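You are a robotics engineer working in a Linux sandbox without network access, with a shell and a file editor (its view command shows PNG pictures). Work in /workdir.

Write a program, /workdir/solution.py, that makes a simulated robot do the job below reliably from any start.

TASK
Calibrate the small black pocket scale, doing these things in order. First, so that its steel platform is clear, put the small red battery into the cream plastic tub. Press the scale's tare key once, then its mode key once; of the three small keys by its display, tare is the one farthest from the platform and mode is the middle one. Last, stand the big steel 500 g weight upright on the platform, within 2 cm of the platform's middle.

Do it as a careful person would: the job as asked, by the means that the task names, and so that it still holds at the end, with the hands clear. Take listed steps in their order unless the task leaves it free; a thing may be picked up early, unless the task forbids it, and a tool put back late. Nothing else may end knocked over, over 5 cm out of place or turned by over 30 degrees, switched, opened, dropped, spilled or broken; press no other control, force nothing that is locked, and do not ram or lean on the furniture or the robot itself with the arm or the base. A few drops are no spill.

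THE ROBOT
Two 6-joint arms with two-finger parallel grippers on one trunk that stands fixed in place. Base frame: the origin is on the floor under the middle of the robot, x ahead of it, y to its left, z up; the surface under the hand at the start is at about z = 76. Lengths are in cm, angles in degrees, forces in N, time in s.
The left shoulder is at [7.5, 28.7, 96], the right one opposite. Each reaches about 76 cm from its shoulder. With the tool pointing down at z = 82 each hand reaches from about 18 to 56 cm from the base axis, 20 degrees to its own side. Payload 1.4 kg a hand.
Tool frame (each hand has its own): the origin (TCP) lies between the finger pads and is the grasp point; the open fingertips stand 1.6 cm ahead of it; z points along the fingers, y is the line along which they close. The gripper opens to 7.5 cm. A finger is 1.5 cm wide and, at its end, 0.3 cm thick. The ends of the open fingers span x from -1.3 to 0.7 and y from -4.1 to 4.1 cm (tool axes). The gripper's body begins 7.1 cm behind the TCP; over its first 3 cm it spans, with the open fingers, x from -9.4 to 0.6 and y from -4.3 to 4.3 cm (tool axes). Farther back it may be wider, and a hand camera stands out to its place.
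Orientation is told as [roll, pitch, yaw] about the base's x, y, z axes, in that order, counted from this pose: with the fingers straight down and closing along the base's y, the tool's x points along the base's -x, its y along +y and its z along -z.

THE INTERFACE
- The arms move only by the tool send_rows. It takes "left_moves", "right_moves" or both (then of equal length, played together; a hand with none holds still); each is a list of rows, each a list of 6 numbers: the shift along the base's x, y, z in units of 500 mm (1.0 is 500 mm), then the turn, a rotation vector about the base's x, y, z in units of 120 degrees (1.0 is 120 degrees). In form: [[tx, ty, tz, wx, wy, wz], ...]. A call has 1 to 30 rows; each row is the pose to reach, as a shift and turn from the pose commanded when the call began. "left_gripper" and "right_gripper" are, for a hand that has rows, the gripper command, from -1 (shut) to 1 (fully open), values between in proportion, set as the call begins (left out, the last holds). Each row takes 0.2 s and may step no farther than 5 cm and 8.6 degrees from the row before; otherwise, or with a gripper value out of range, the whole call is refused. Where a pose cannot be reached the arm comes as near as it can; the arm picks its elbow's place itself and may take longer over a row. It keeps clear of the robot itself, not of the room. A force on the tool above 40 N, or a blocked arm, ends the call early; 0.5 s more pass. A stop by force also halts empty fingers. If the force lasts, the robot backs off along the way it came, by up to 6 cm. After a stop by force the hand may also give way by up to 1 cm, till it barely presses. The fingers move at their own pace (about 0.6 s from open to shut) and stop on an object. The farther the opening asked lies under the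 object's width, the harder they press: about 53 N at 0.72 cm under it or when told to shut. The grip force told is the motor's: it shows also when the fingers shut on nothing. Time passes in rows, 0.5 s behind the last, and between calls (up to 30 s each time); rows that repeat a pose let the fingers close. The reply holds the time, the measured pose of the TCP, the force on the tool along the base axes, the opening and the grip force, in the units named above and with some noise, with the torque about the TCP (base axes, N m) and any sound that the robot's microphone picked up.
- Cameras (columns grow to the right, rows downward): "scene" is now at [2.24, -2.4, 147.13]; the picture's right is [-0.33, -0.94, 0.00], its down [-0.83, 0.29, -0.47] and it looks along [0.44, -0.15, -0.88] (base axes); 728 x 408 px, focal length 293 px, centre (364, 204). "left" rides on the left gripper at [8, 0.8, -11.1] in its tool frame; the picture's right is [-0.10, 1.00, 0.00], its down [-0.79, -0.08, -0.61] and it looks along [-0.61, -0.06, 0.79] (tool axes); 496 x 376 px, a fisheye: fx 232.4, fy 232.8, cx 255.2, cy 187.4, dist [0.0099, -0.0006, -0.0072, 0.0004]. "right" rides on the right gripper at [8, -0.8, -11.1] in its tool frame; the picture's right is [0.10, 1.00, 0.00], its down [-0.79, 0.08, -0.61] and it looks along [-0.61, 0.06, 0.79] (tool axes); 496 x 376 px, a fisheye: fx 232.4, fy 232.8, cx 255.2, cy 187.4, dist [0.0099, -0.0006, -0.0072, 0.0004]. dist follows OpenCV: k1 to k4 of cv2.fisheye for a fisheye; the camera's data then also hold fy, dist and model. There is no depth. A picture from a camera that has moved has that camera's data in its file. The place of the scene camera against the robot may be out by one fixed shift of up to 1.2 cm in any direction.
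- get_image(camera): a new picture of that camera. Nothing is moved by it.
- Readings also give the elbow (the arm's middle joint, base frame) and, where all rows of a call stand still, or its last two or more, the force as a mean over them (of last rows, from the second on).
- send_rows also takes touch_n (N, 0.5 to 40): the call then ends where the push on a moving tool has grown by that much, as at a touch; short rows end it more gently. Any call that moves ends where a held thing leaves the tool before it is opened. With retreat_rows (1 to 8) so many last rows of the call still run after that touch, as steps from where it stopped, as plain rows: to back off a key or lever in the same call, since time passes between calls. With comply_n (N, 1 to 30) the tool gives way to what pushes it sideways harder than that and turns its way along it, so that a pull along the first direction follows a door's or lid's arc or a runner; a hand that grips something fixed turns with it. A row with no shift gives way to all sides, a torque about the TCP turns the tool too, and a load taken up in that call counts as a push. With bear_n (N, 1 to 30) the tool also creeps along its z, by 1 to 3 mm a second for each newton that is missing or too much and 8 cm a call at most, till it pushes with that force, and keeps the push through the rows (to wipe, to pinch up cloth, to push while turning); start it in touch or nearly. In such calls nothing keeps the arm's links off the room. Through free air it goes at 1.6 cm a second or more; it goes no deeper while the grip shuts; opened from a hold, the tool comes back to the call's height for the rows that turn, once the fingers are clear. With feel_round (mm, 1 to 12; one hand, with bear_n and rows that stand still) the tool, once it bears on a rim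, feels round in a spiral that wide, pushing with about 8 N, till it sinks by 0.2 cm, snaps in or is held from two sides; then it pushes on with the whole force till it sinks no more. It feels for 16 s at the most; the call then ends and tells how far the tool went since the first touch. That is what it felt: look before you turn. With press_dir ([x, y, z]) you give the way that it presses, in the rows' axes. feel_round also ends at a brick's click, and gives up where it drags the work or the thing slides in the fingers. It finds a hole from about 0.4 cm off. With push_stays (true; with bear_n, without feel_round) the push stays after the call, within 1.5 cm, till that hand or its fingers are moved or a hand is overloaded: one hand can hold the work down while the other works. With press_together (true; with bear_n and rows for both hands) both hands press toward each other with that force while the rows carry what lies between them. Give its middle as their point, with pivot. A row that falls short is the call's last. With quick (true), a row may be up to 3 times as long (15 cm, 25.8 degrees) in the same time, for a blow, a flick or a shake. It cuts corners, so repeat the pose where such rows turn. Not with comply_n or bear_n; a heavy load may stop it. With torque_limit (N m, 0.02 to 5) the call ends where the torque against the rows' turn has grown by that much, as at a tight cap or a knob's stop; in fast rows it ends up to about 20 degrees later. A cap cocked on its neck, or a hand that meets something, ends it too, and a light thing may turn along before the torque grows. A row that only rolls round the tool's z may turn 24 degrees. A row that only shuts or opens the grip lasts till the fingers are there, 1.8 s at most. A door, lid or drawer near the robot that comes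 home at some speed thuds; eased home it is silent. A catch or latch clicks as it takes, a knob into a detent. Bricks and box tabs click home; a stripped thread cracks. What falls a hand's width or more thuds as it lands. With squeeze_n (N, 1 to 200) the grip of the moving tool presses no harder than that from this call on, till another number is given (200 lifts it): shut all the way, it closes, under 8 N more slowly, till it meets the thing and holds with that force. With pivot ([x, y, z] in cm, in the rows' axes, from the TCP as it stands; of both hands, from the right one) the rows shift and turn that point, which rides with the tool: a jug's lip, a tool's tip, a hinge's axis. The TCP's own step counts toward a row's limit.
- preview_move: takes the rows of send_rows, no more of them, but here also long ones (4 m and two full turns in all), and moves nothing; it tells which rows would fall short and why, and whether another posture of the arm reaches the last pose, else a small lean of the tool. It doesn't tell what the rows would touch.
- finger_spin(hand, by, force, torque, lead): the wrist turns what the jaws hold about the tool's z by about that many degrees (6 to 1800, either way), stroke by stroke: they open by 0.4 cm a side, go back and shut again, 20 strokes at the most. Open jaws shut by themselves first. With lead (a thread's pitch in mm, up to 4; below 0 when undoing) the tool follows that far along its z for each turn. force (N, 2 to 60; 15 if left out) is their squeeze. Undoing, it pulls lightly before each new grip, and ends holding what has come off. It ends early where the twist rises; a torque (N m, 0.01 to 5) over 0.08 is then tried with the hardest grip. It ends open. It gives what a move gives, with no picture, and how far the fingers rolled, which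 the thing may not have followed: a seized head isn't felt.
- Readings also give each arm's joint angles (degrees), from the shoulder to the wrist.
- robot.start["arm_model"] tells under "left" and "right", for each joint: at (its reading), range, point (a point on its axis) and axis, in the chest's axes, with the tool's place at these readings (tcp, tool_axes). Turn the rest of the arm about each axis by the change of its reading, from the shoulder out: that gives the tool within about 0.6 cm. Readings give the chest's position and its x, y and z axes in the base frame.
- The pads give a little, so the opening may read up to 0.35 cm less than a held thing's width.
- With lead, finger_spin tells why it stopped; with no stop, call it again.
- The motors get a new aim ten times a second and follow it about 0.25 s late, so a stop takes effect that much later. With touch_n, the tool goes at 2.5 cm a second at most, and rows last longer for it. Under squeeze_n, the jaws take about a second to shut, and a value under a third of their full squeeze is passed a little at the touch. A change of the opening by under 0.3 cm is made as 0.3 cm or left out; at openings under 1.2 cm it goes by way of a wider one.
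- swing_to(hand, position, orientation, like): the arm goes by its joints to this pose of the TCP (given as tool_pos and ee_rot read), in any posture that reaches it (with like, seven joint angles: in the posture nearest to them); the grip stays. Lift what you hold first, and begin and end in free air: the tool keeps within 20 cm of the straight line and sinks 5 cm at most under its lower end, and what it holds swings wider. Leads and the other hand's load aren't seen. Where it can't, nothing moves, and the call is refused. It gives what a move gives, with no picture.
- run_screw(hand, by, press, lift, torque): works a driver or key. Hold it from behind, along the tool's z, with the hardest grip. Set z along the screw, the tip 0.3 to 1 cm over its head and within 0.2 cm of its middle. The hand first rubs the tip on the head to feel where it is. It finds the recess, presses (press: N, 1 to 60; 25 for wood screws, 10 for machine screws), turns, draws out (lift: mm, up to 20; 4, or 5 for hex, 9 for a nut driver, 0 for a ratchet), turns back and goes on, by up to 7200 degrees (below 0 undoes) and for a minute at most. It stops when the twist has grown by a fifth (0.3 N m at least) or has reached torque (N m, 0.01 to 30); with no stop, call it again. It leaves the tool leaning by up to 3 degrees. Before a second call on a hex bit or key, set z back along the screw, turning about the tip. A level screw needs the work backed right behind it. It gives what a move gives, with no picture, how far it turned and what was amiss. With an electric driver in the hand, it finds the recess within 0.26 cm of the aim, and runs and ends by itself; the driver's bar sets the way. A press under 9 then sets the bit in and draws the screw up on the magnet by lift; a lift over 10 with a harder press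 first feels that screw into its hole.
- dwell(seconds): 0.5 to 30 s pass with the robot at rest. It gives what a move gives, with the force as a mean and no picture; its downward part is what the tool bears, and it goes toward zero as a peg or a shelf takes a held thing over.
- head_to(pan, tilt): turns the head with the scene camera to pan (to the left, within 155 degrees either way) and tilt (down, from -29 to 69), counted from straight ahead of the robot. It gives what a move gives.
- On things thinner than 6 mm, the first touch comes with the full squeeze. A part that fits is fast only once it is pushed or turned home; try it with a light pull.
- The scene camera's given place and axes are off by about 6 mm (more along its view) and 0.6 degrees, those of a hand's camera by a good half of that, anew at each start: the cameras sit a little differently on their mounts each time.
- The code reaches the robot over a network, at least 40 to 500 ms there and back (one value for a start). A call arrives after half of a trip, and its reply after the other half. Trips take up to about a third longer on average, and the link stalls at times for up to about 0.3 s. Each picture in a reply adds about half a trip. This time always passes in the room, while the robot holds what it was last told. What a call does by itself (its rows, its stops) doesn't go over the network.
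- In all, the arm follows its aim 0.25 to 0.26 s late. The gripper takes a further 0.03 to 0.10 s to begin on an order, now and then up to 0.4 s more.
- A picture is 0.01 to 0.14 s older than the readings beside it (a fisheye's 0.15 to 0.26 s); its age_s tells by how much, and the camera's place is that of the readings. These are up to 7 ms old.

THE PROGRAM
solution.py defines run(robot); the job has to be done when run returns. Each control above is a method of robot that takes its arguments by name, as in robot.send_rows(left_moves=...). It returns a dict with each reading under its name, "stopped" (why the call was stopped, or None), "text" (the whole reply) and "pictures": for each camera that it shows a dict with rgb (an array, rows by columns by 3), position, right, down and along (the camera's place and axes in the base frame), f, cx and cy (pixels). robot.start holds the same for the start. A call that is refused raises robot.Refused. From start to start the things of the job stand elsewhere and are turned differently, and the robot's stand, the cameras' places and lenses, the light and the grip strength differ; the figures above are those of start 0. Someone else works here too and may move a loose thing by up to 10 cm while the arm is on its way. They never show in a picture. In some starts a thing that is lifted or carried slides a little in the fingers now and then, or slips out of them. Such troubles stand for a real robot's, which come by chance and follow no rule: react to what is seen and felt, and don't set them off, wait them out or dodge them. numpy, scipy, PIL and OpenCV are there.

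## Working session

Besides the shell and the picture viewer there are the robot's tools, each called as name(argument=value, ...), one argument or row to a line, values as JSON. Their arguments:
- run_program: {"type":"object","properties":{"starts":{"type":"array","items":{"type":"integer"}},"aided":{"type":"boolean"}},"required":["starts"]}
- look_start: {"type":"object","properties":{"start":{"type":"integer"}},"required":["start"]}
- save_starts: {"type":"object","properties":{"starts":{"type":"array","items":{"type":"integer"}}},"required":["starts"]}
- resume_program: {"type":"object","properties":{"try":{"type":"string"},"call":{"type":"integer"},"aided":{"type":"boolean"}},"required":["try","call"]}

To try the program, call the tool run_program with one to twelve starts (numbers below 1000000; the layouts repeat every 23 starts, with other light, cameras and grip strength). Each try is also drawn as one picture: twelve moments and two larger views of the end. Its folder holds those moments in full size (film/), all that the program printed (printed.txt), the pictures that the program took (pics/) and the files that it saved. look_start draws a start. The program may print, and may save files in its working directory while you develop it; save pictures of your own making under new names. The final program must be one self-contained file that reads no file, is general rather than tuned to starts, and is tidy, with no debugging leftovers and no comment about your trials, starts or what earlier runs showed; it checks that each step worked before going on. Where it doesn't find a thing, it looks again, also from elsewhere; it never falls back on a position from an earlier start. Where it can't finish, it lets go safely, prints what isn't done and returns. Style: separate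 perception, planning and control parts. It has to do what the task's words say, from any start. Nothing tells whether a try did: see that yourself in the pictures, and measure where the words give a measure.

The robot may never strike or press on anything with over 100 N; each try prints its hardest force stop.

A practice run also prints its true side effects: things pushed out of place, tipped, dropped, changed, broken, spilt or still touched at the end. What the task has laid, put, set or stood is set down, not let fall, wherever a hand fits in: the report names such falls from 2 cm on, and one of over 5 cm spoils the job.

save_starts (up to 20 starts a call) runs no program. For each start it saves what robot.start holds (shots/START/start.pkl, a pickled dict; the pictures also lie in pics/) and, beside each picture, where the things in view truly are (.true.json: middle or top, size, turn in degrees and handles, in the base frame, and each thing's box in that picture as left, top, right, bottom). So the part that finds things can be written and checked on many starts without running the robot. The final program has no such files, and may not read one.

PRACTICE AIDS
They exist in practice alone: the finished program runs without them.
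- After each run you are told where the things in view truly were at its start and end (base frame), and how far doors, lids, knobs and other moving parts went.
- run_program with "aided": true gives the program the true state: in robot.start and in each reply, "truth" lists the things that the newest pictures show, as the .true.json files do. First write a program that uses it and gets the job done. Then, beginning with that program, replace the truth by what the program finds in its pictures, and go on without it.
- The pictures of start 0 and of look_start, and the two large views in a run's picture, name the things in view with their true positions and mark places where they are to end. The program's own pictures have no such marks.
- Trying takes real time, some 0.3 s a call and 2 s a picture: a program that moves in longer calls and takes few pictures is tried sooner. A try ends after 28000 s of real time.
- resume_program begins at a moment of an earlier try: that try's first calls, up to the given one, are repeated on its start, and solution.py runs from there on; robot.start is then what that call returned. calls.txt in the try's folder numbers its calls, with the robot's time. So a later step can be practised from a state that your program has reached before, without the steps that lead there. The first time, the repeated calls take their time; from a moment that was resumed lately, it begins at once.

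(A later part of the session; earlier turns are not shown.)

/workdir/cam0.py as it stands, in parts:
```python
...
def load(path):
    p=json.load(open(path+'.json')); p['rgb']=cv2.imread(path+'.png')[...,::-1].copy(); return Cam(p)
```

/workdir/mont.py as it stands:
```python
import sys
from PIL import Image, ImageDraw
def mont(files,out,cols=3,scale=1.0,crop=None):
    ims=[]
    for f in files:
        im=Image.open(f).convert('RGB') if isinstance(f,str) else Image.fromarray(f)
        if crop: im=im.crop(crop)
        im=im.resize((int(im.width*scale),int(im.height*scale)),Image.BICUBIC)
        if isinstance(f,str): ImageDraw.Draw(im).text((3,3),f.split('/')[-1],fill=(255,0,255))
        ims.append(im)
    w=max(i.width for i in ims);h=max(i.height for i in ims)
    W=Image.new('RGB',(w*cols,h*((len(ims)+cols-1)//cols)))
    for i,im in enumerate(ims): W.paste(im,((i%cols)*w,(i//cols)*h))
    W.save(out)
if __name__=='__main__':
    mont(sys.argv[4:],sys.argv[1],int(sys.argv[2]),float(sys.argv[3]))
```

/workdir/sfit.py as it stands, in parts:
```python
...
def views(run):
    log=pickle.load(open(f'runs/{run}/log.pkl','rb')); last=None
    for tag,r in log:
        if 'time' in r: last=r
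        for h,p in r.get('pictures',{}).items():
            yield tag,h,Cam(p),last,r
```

View /workdir/v/a.png

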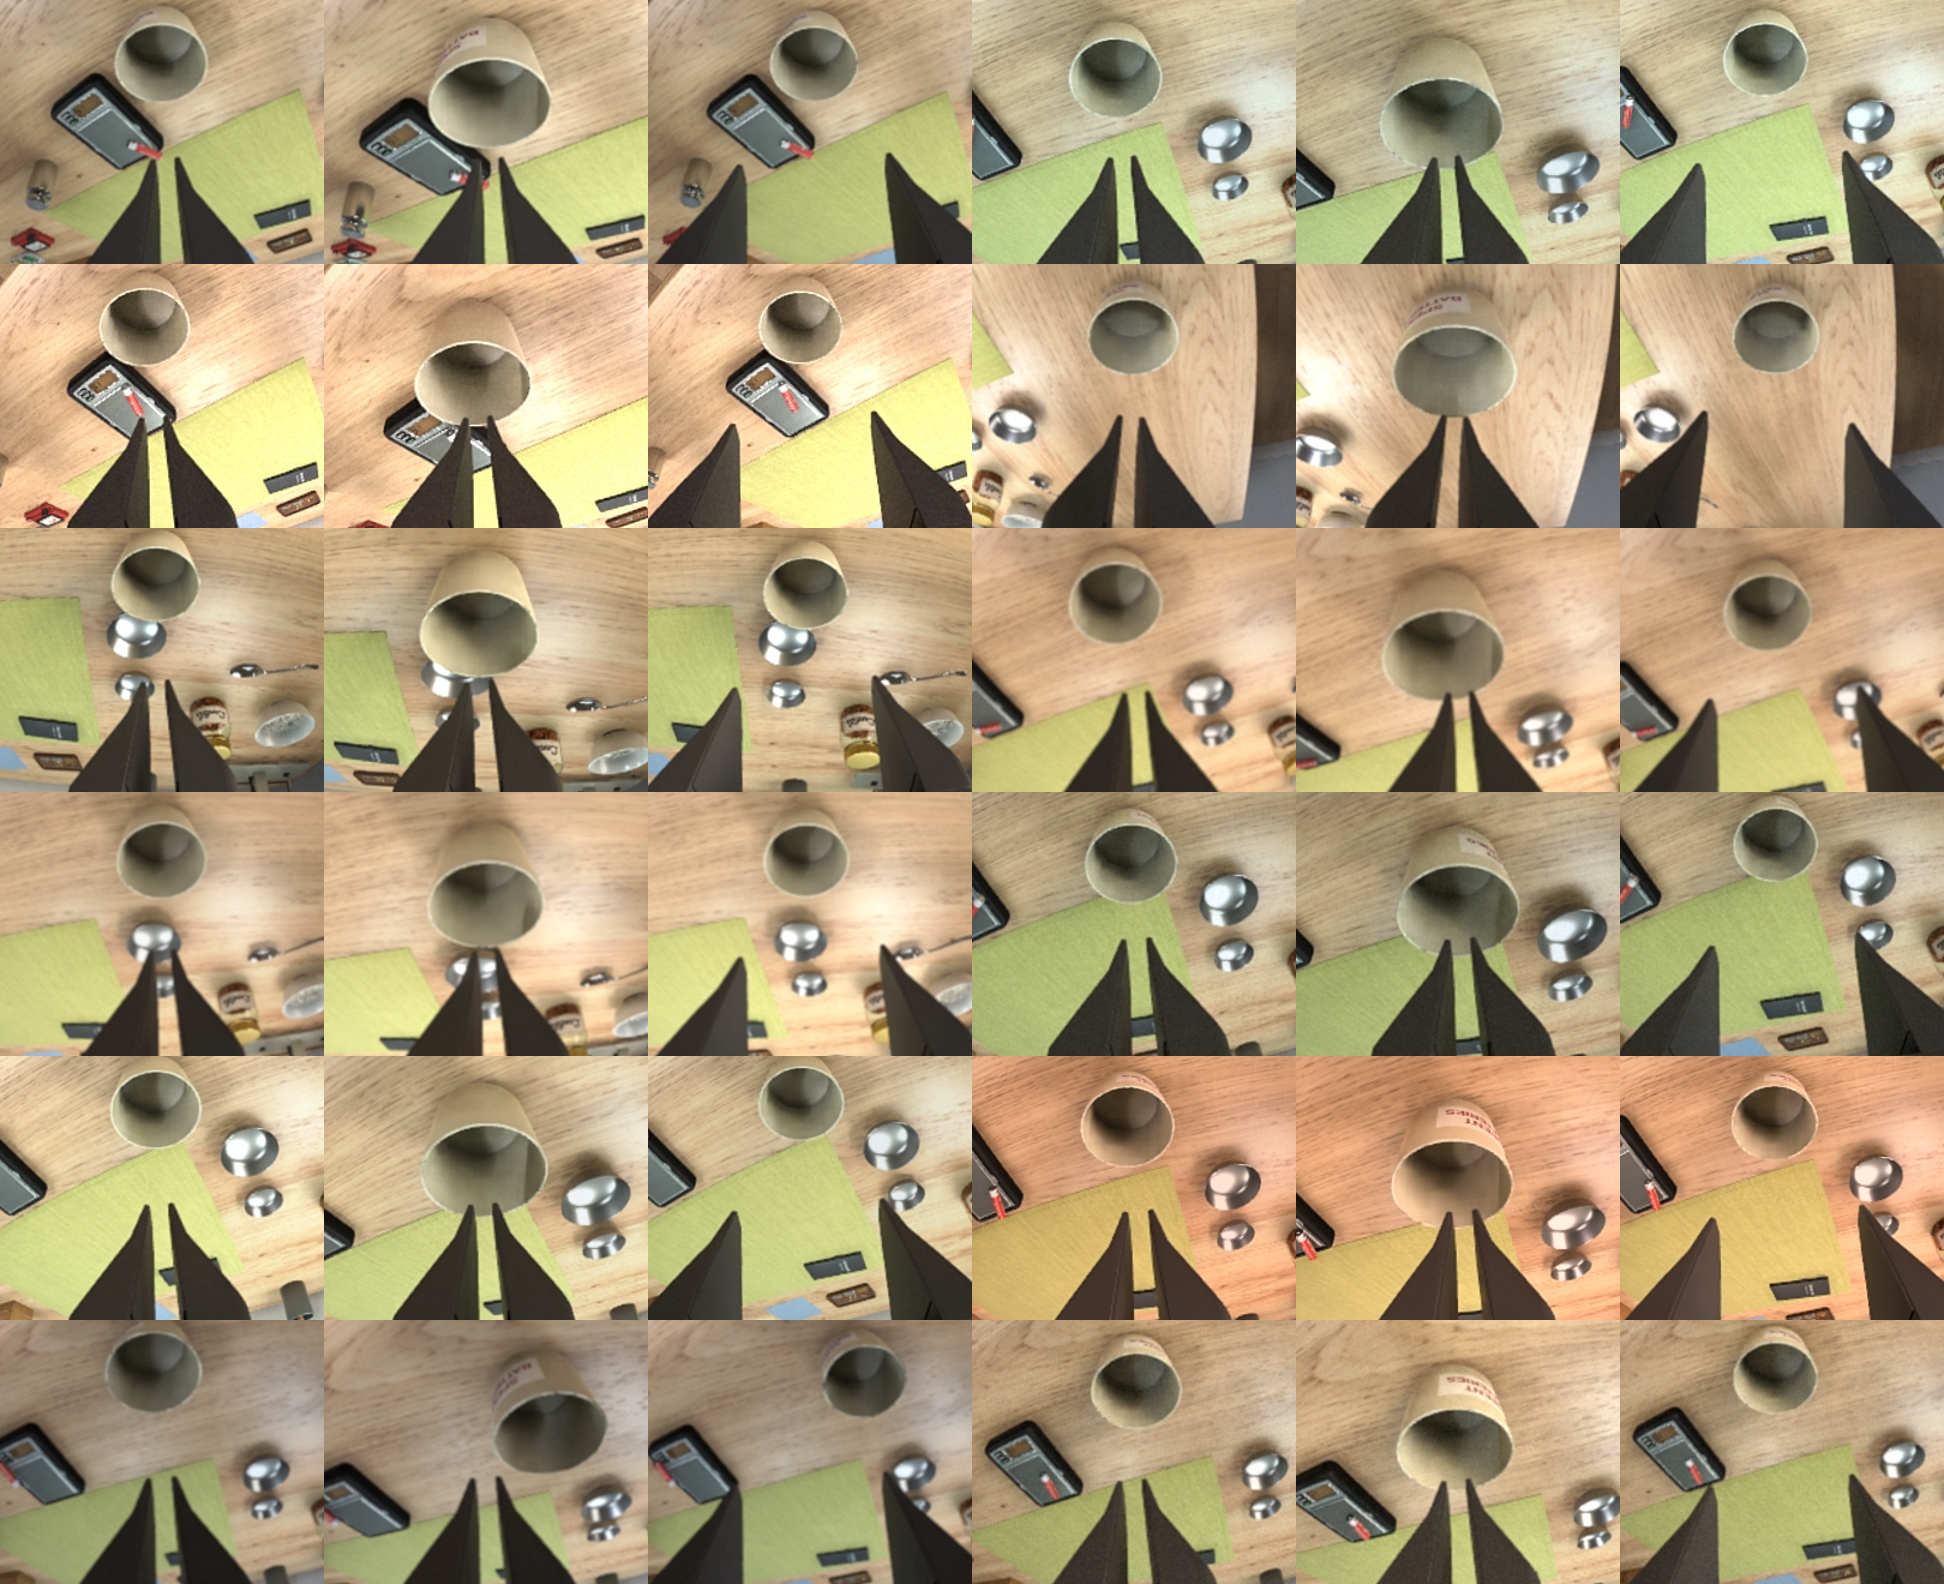

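View /workdir/v/b.png

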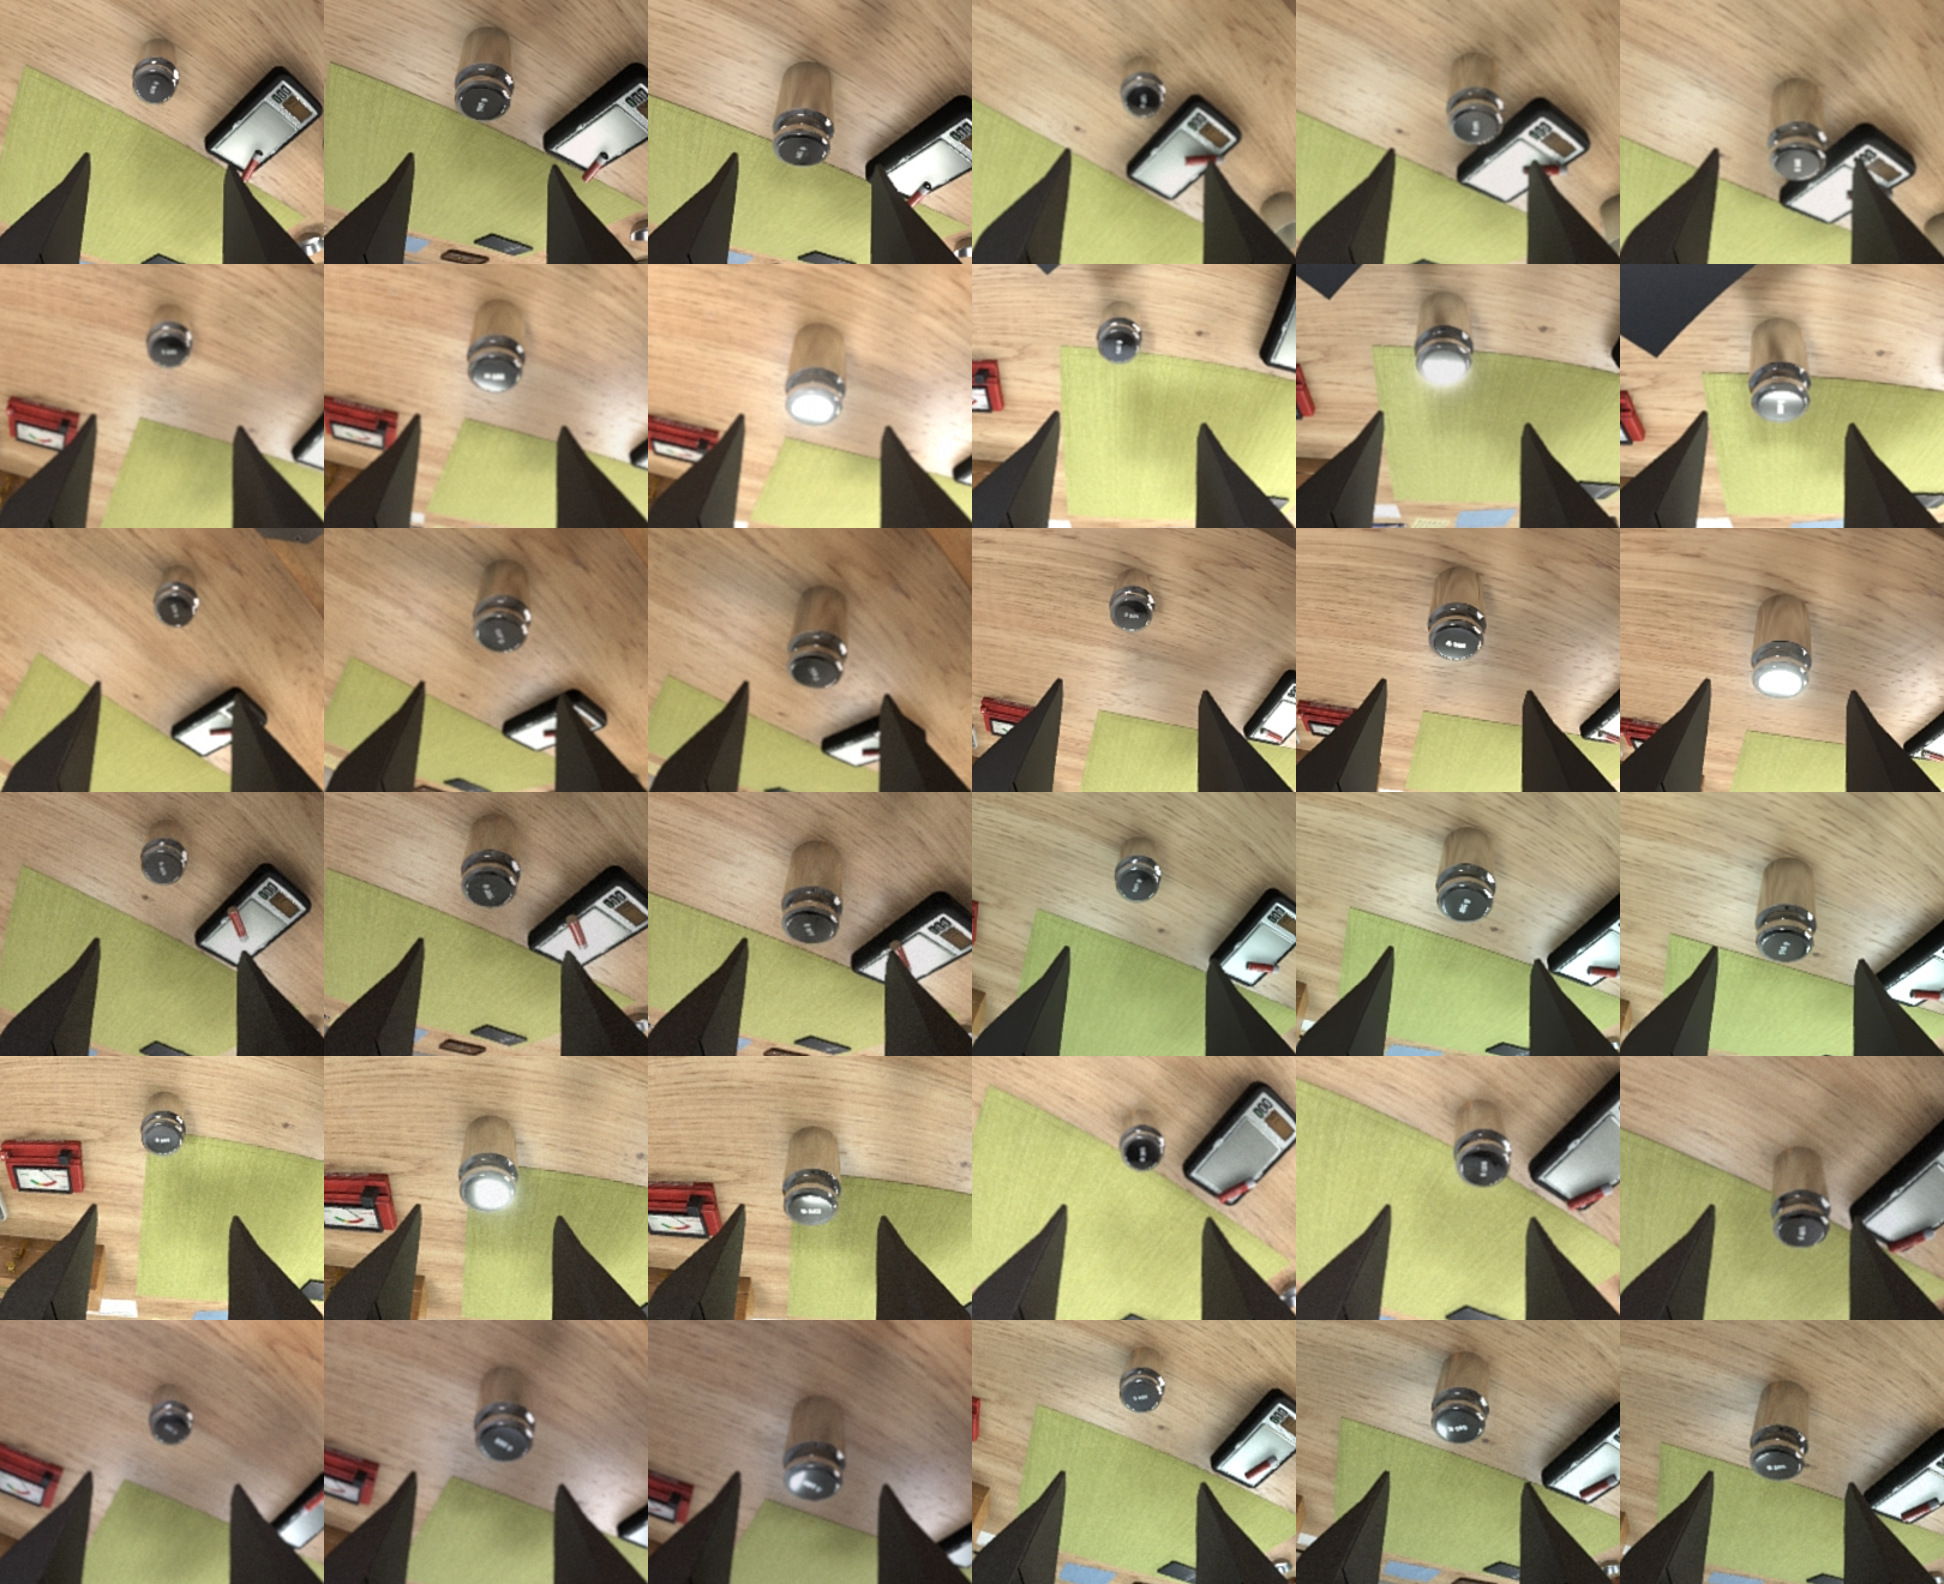

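```bash
cd /workdir
cat > t8.py <<'E'
from sfit import *
from mont import mont
ims=[]
for s in [1,12]:
    ims+=[c.rgb for tag,h,c,last,r in views(f'005_start{s}') if tag=='scale']
mont(ims,'v/a.png',3,1.2)
log=pickle.load(open('runs/005_start1/log.pkl','rb'))
for tag,r in log:
    if tag=='scale':
        p=dict(r['pictures']['right']);p.pop('rgb');print(p); print([t for t in r['truth'] if 'key' in t['name']]);break
print(log[1][1]['text'])
print(log[0][1]['arm_model']['right'])
E
python3 t8.py
```

```text
{'position': array([ 34.3 ,  -7.12, 102.75]), 'right': array([-0.7128,  0.7014, -0.0069]), 'down': array([0.4658, 0.4807, 0.7429]), 'along': array([ 0.5244,  0.5263, -0.6694]), 'f': 232.4, 'cx': 255.2, 'cy': 187.4, 'fy': 232.8, 'dist': array([ 0.0099, -0.0006, -0.0072,  0.0004]), 'model': 'fisheye', 'age_s': 0.182}
[{'name': 'tare key', 'centre': [38.6, -2.0, 78.0], 'handles': [[38.6, -2.0, 78.1]], 'moves': 'slides', 'axis': [0.0, 0.0, -1.0], 'now': -0.0, 'shut_open': [0.0, 0.1]}, {'name': 'mode key', 'centre': [39.3, -2.0, 78.0], 'handles': [[39.3, -2.0, 78.1]], 'moves': 'slides', 'axis': [0.0, 0.0, -1.0], 'now': -0.0, 'shut_open': [0.0, 0.1]}, {'name': 'power key', 'centre': [39.9, -2.0, 78.0], 'handles': [[39.9, -2.0, 78.1]], 'moves': 'slides', 'axis': [0.0, 0.0, -1.0], 'now': -0.0, 'shut_open': [0.0, 0.1]}]
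time: 2.1
left_tool_pos: [26.16, 32.14, 101.07]
left_ee_rot: [0.5, -0.3, 0.2]
left_ft_force: [3.0, -1.1, 1.9]
left_moment: [0.06, -0.02, 0.05]
left_width: 7.5
left_grip_force: 0.0
left_joint angles: [-4.6, -5.6, 0.0, 102.9, 82.4, 90.5, -4.5]
left_elbow: [5.38, 30.01, 122.3]
right_tool_pos: [30.52, -13.37, 101.13]
right_ee_rot: [-0.1, 0.0, 0.1]
right_ft_force: [-1.0, -0.5, -1.2]
right_moment: [0.01, 0.06, 0.02]
right_width: 7.5
right_grip_force: 0.0
right_joint angles: [30.0, 14.1, 0.0, 81.5, 84.4, 90.1, 29.8]
right_elbow: [13.29, -25.8, 121.6]
left joints allow a turn about the tool's z of: [120.0, -130.0]
chest position: [0.02, 0.01, 96.01]
chest axes: [[1.0, 0.0, 0.0], [0.0, 1.0, 0.0], [0.0, 0.0, 1.0]]
head pan, tilt: [17.9, 49.9]
{'at': [29.96, 14.14, 0.0, 81.53, 84.43, 90.1, 29.83], 'range': [[-148.0, 173.0], [-88.0, 118.0], [0.0, 0.0], [2.0, 175.0], [-88.0, 88.0], [2.0, 178.0], [-118.0, 118.0]], 'point': [[6.0, -30.0, -4.09], [7.73, -29.0, 0.0], [7.73, -29.0, 0.0], [13.32, -25.78, 25.6], [34.95, -13.31, 29.15], [38.37, -11.34, 21.75], [34.94, -13.32, 18.22]], 'axis': [[0.0, 0.0, 1.0], [-0.4994, 0.8664, 0.0], [0.0, 0.0, 0.0], [-0.4994, 0.8664, 0.0], [-0.4994, 0.8664, 0.0], [-0.8664, -0.4994, 0.0017], [-0.0006, -0.0023, -1.0]], 'slides': [False, False, False, False, False, False, False], 'tcp': [30.53, -13.37, 5.13], 'tool_axes': [[-1.0, -0.0023, 0.0006], [-0.0023, 1.0, -0.0023], [-0.0006, -0.0023, -1.0]]}
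```

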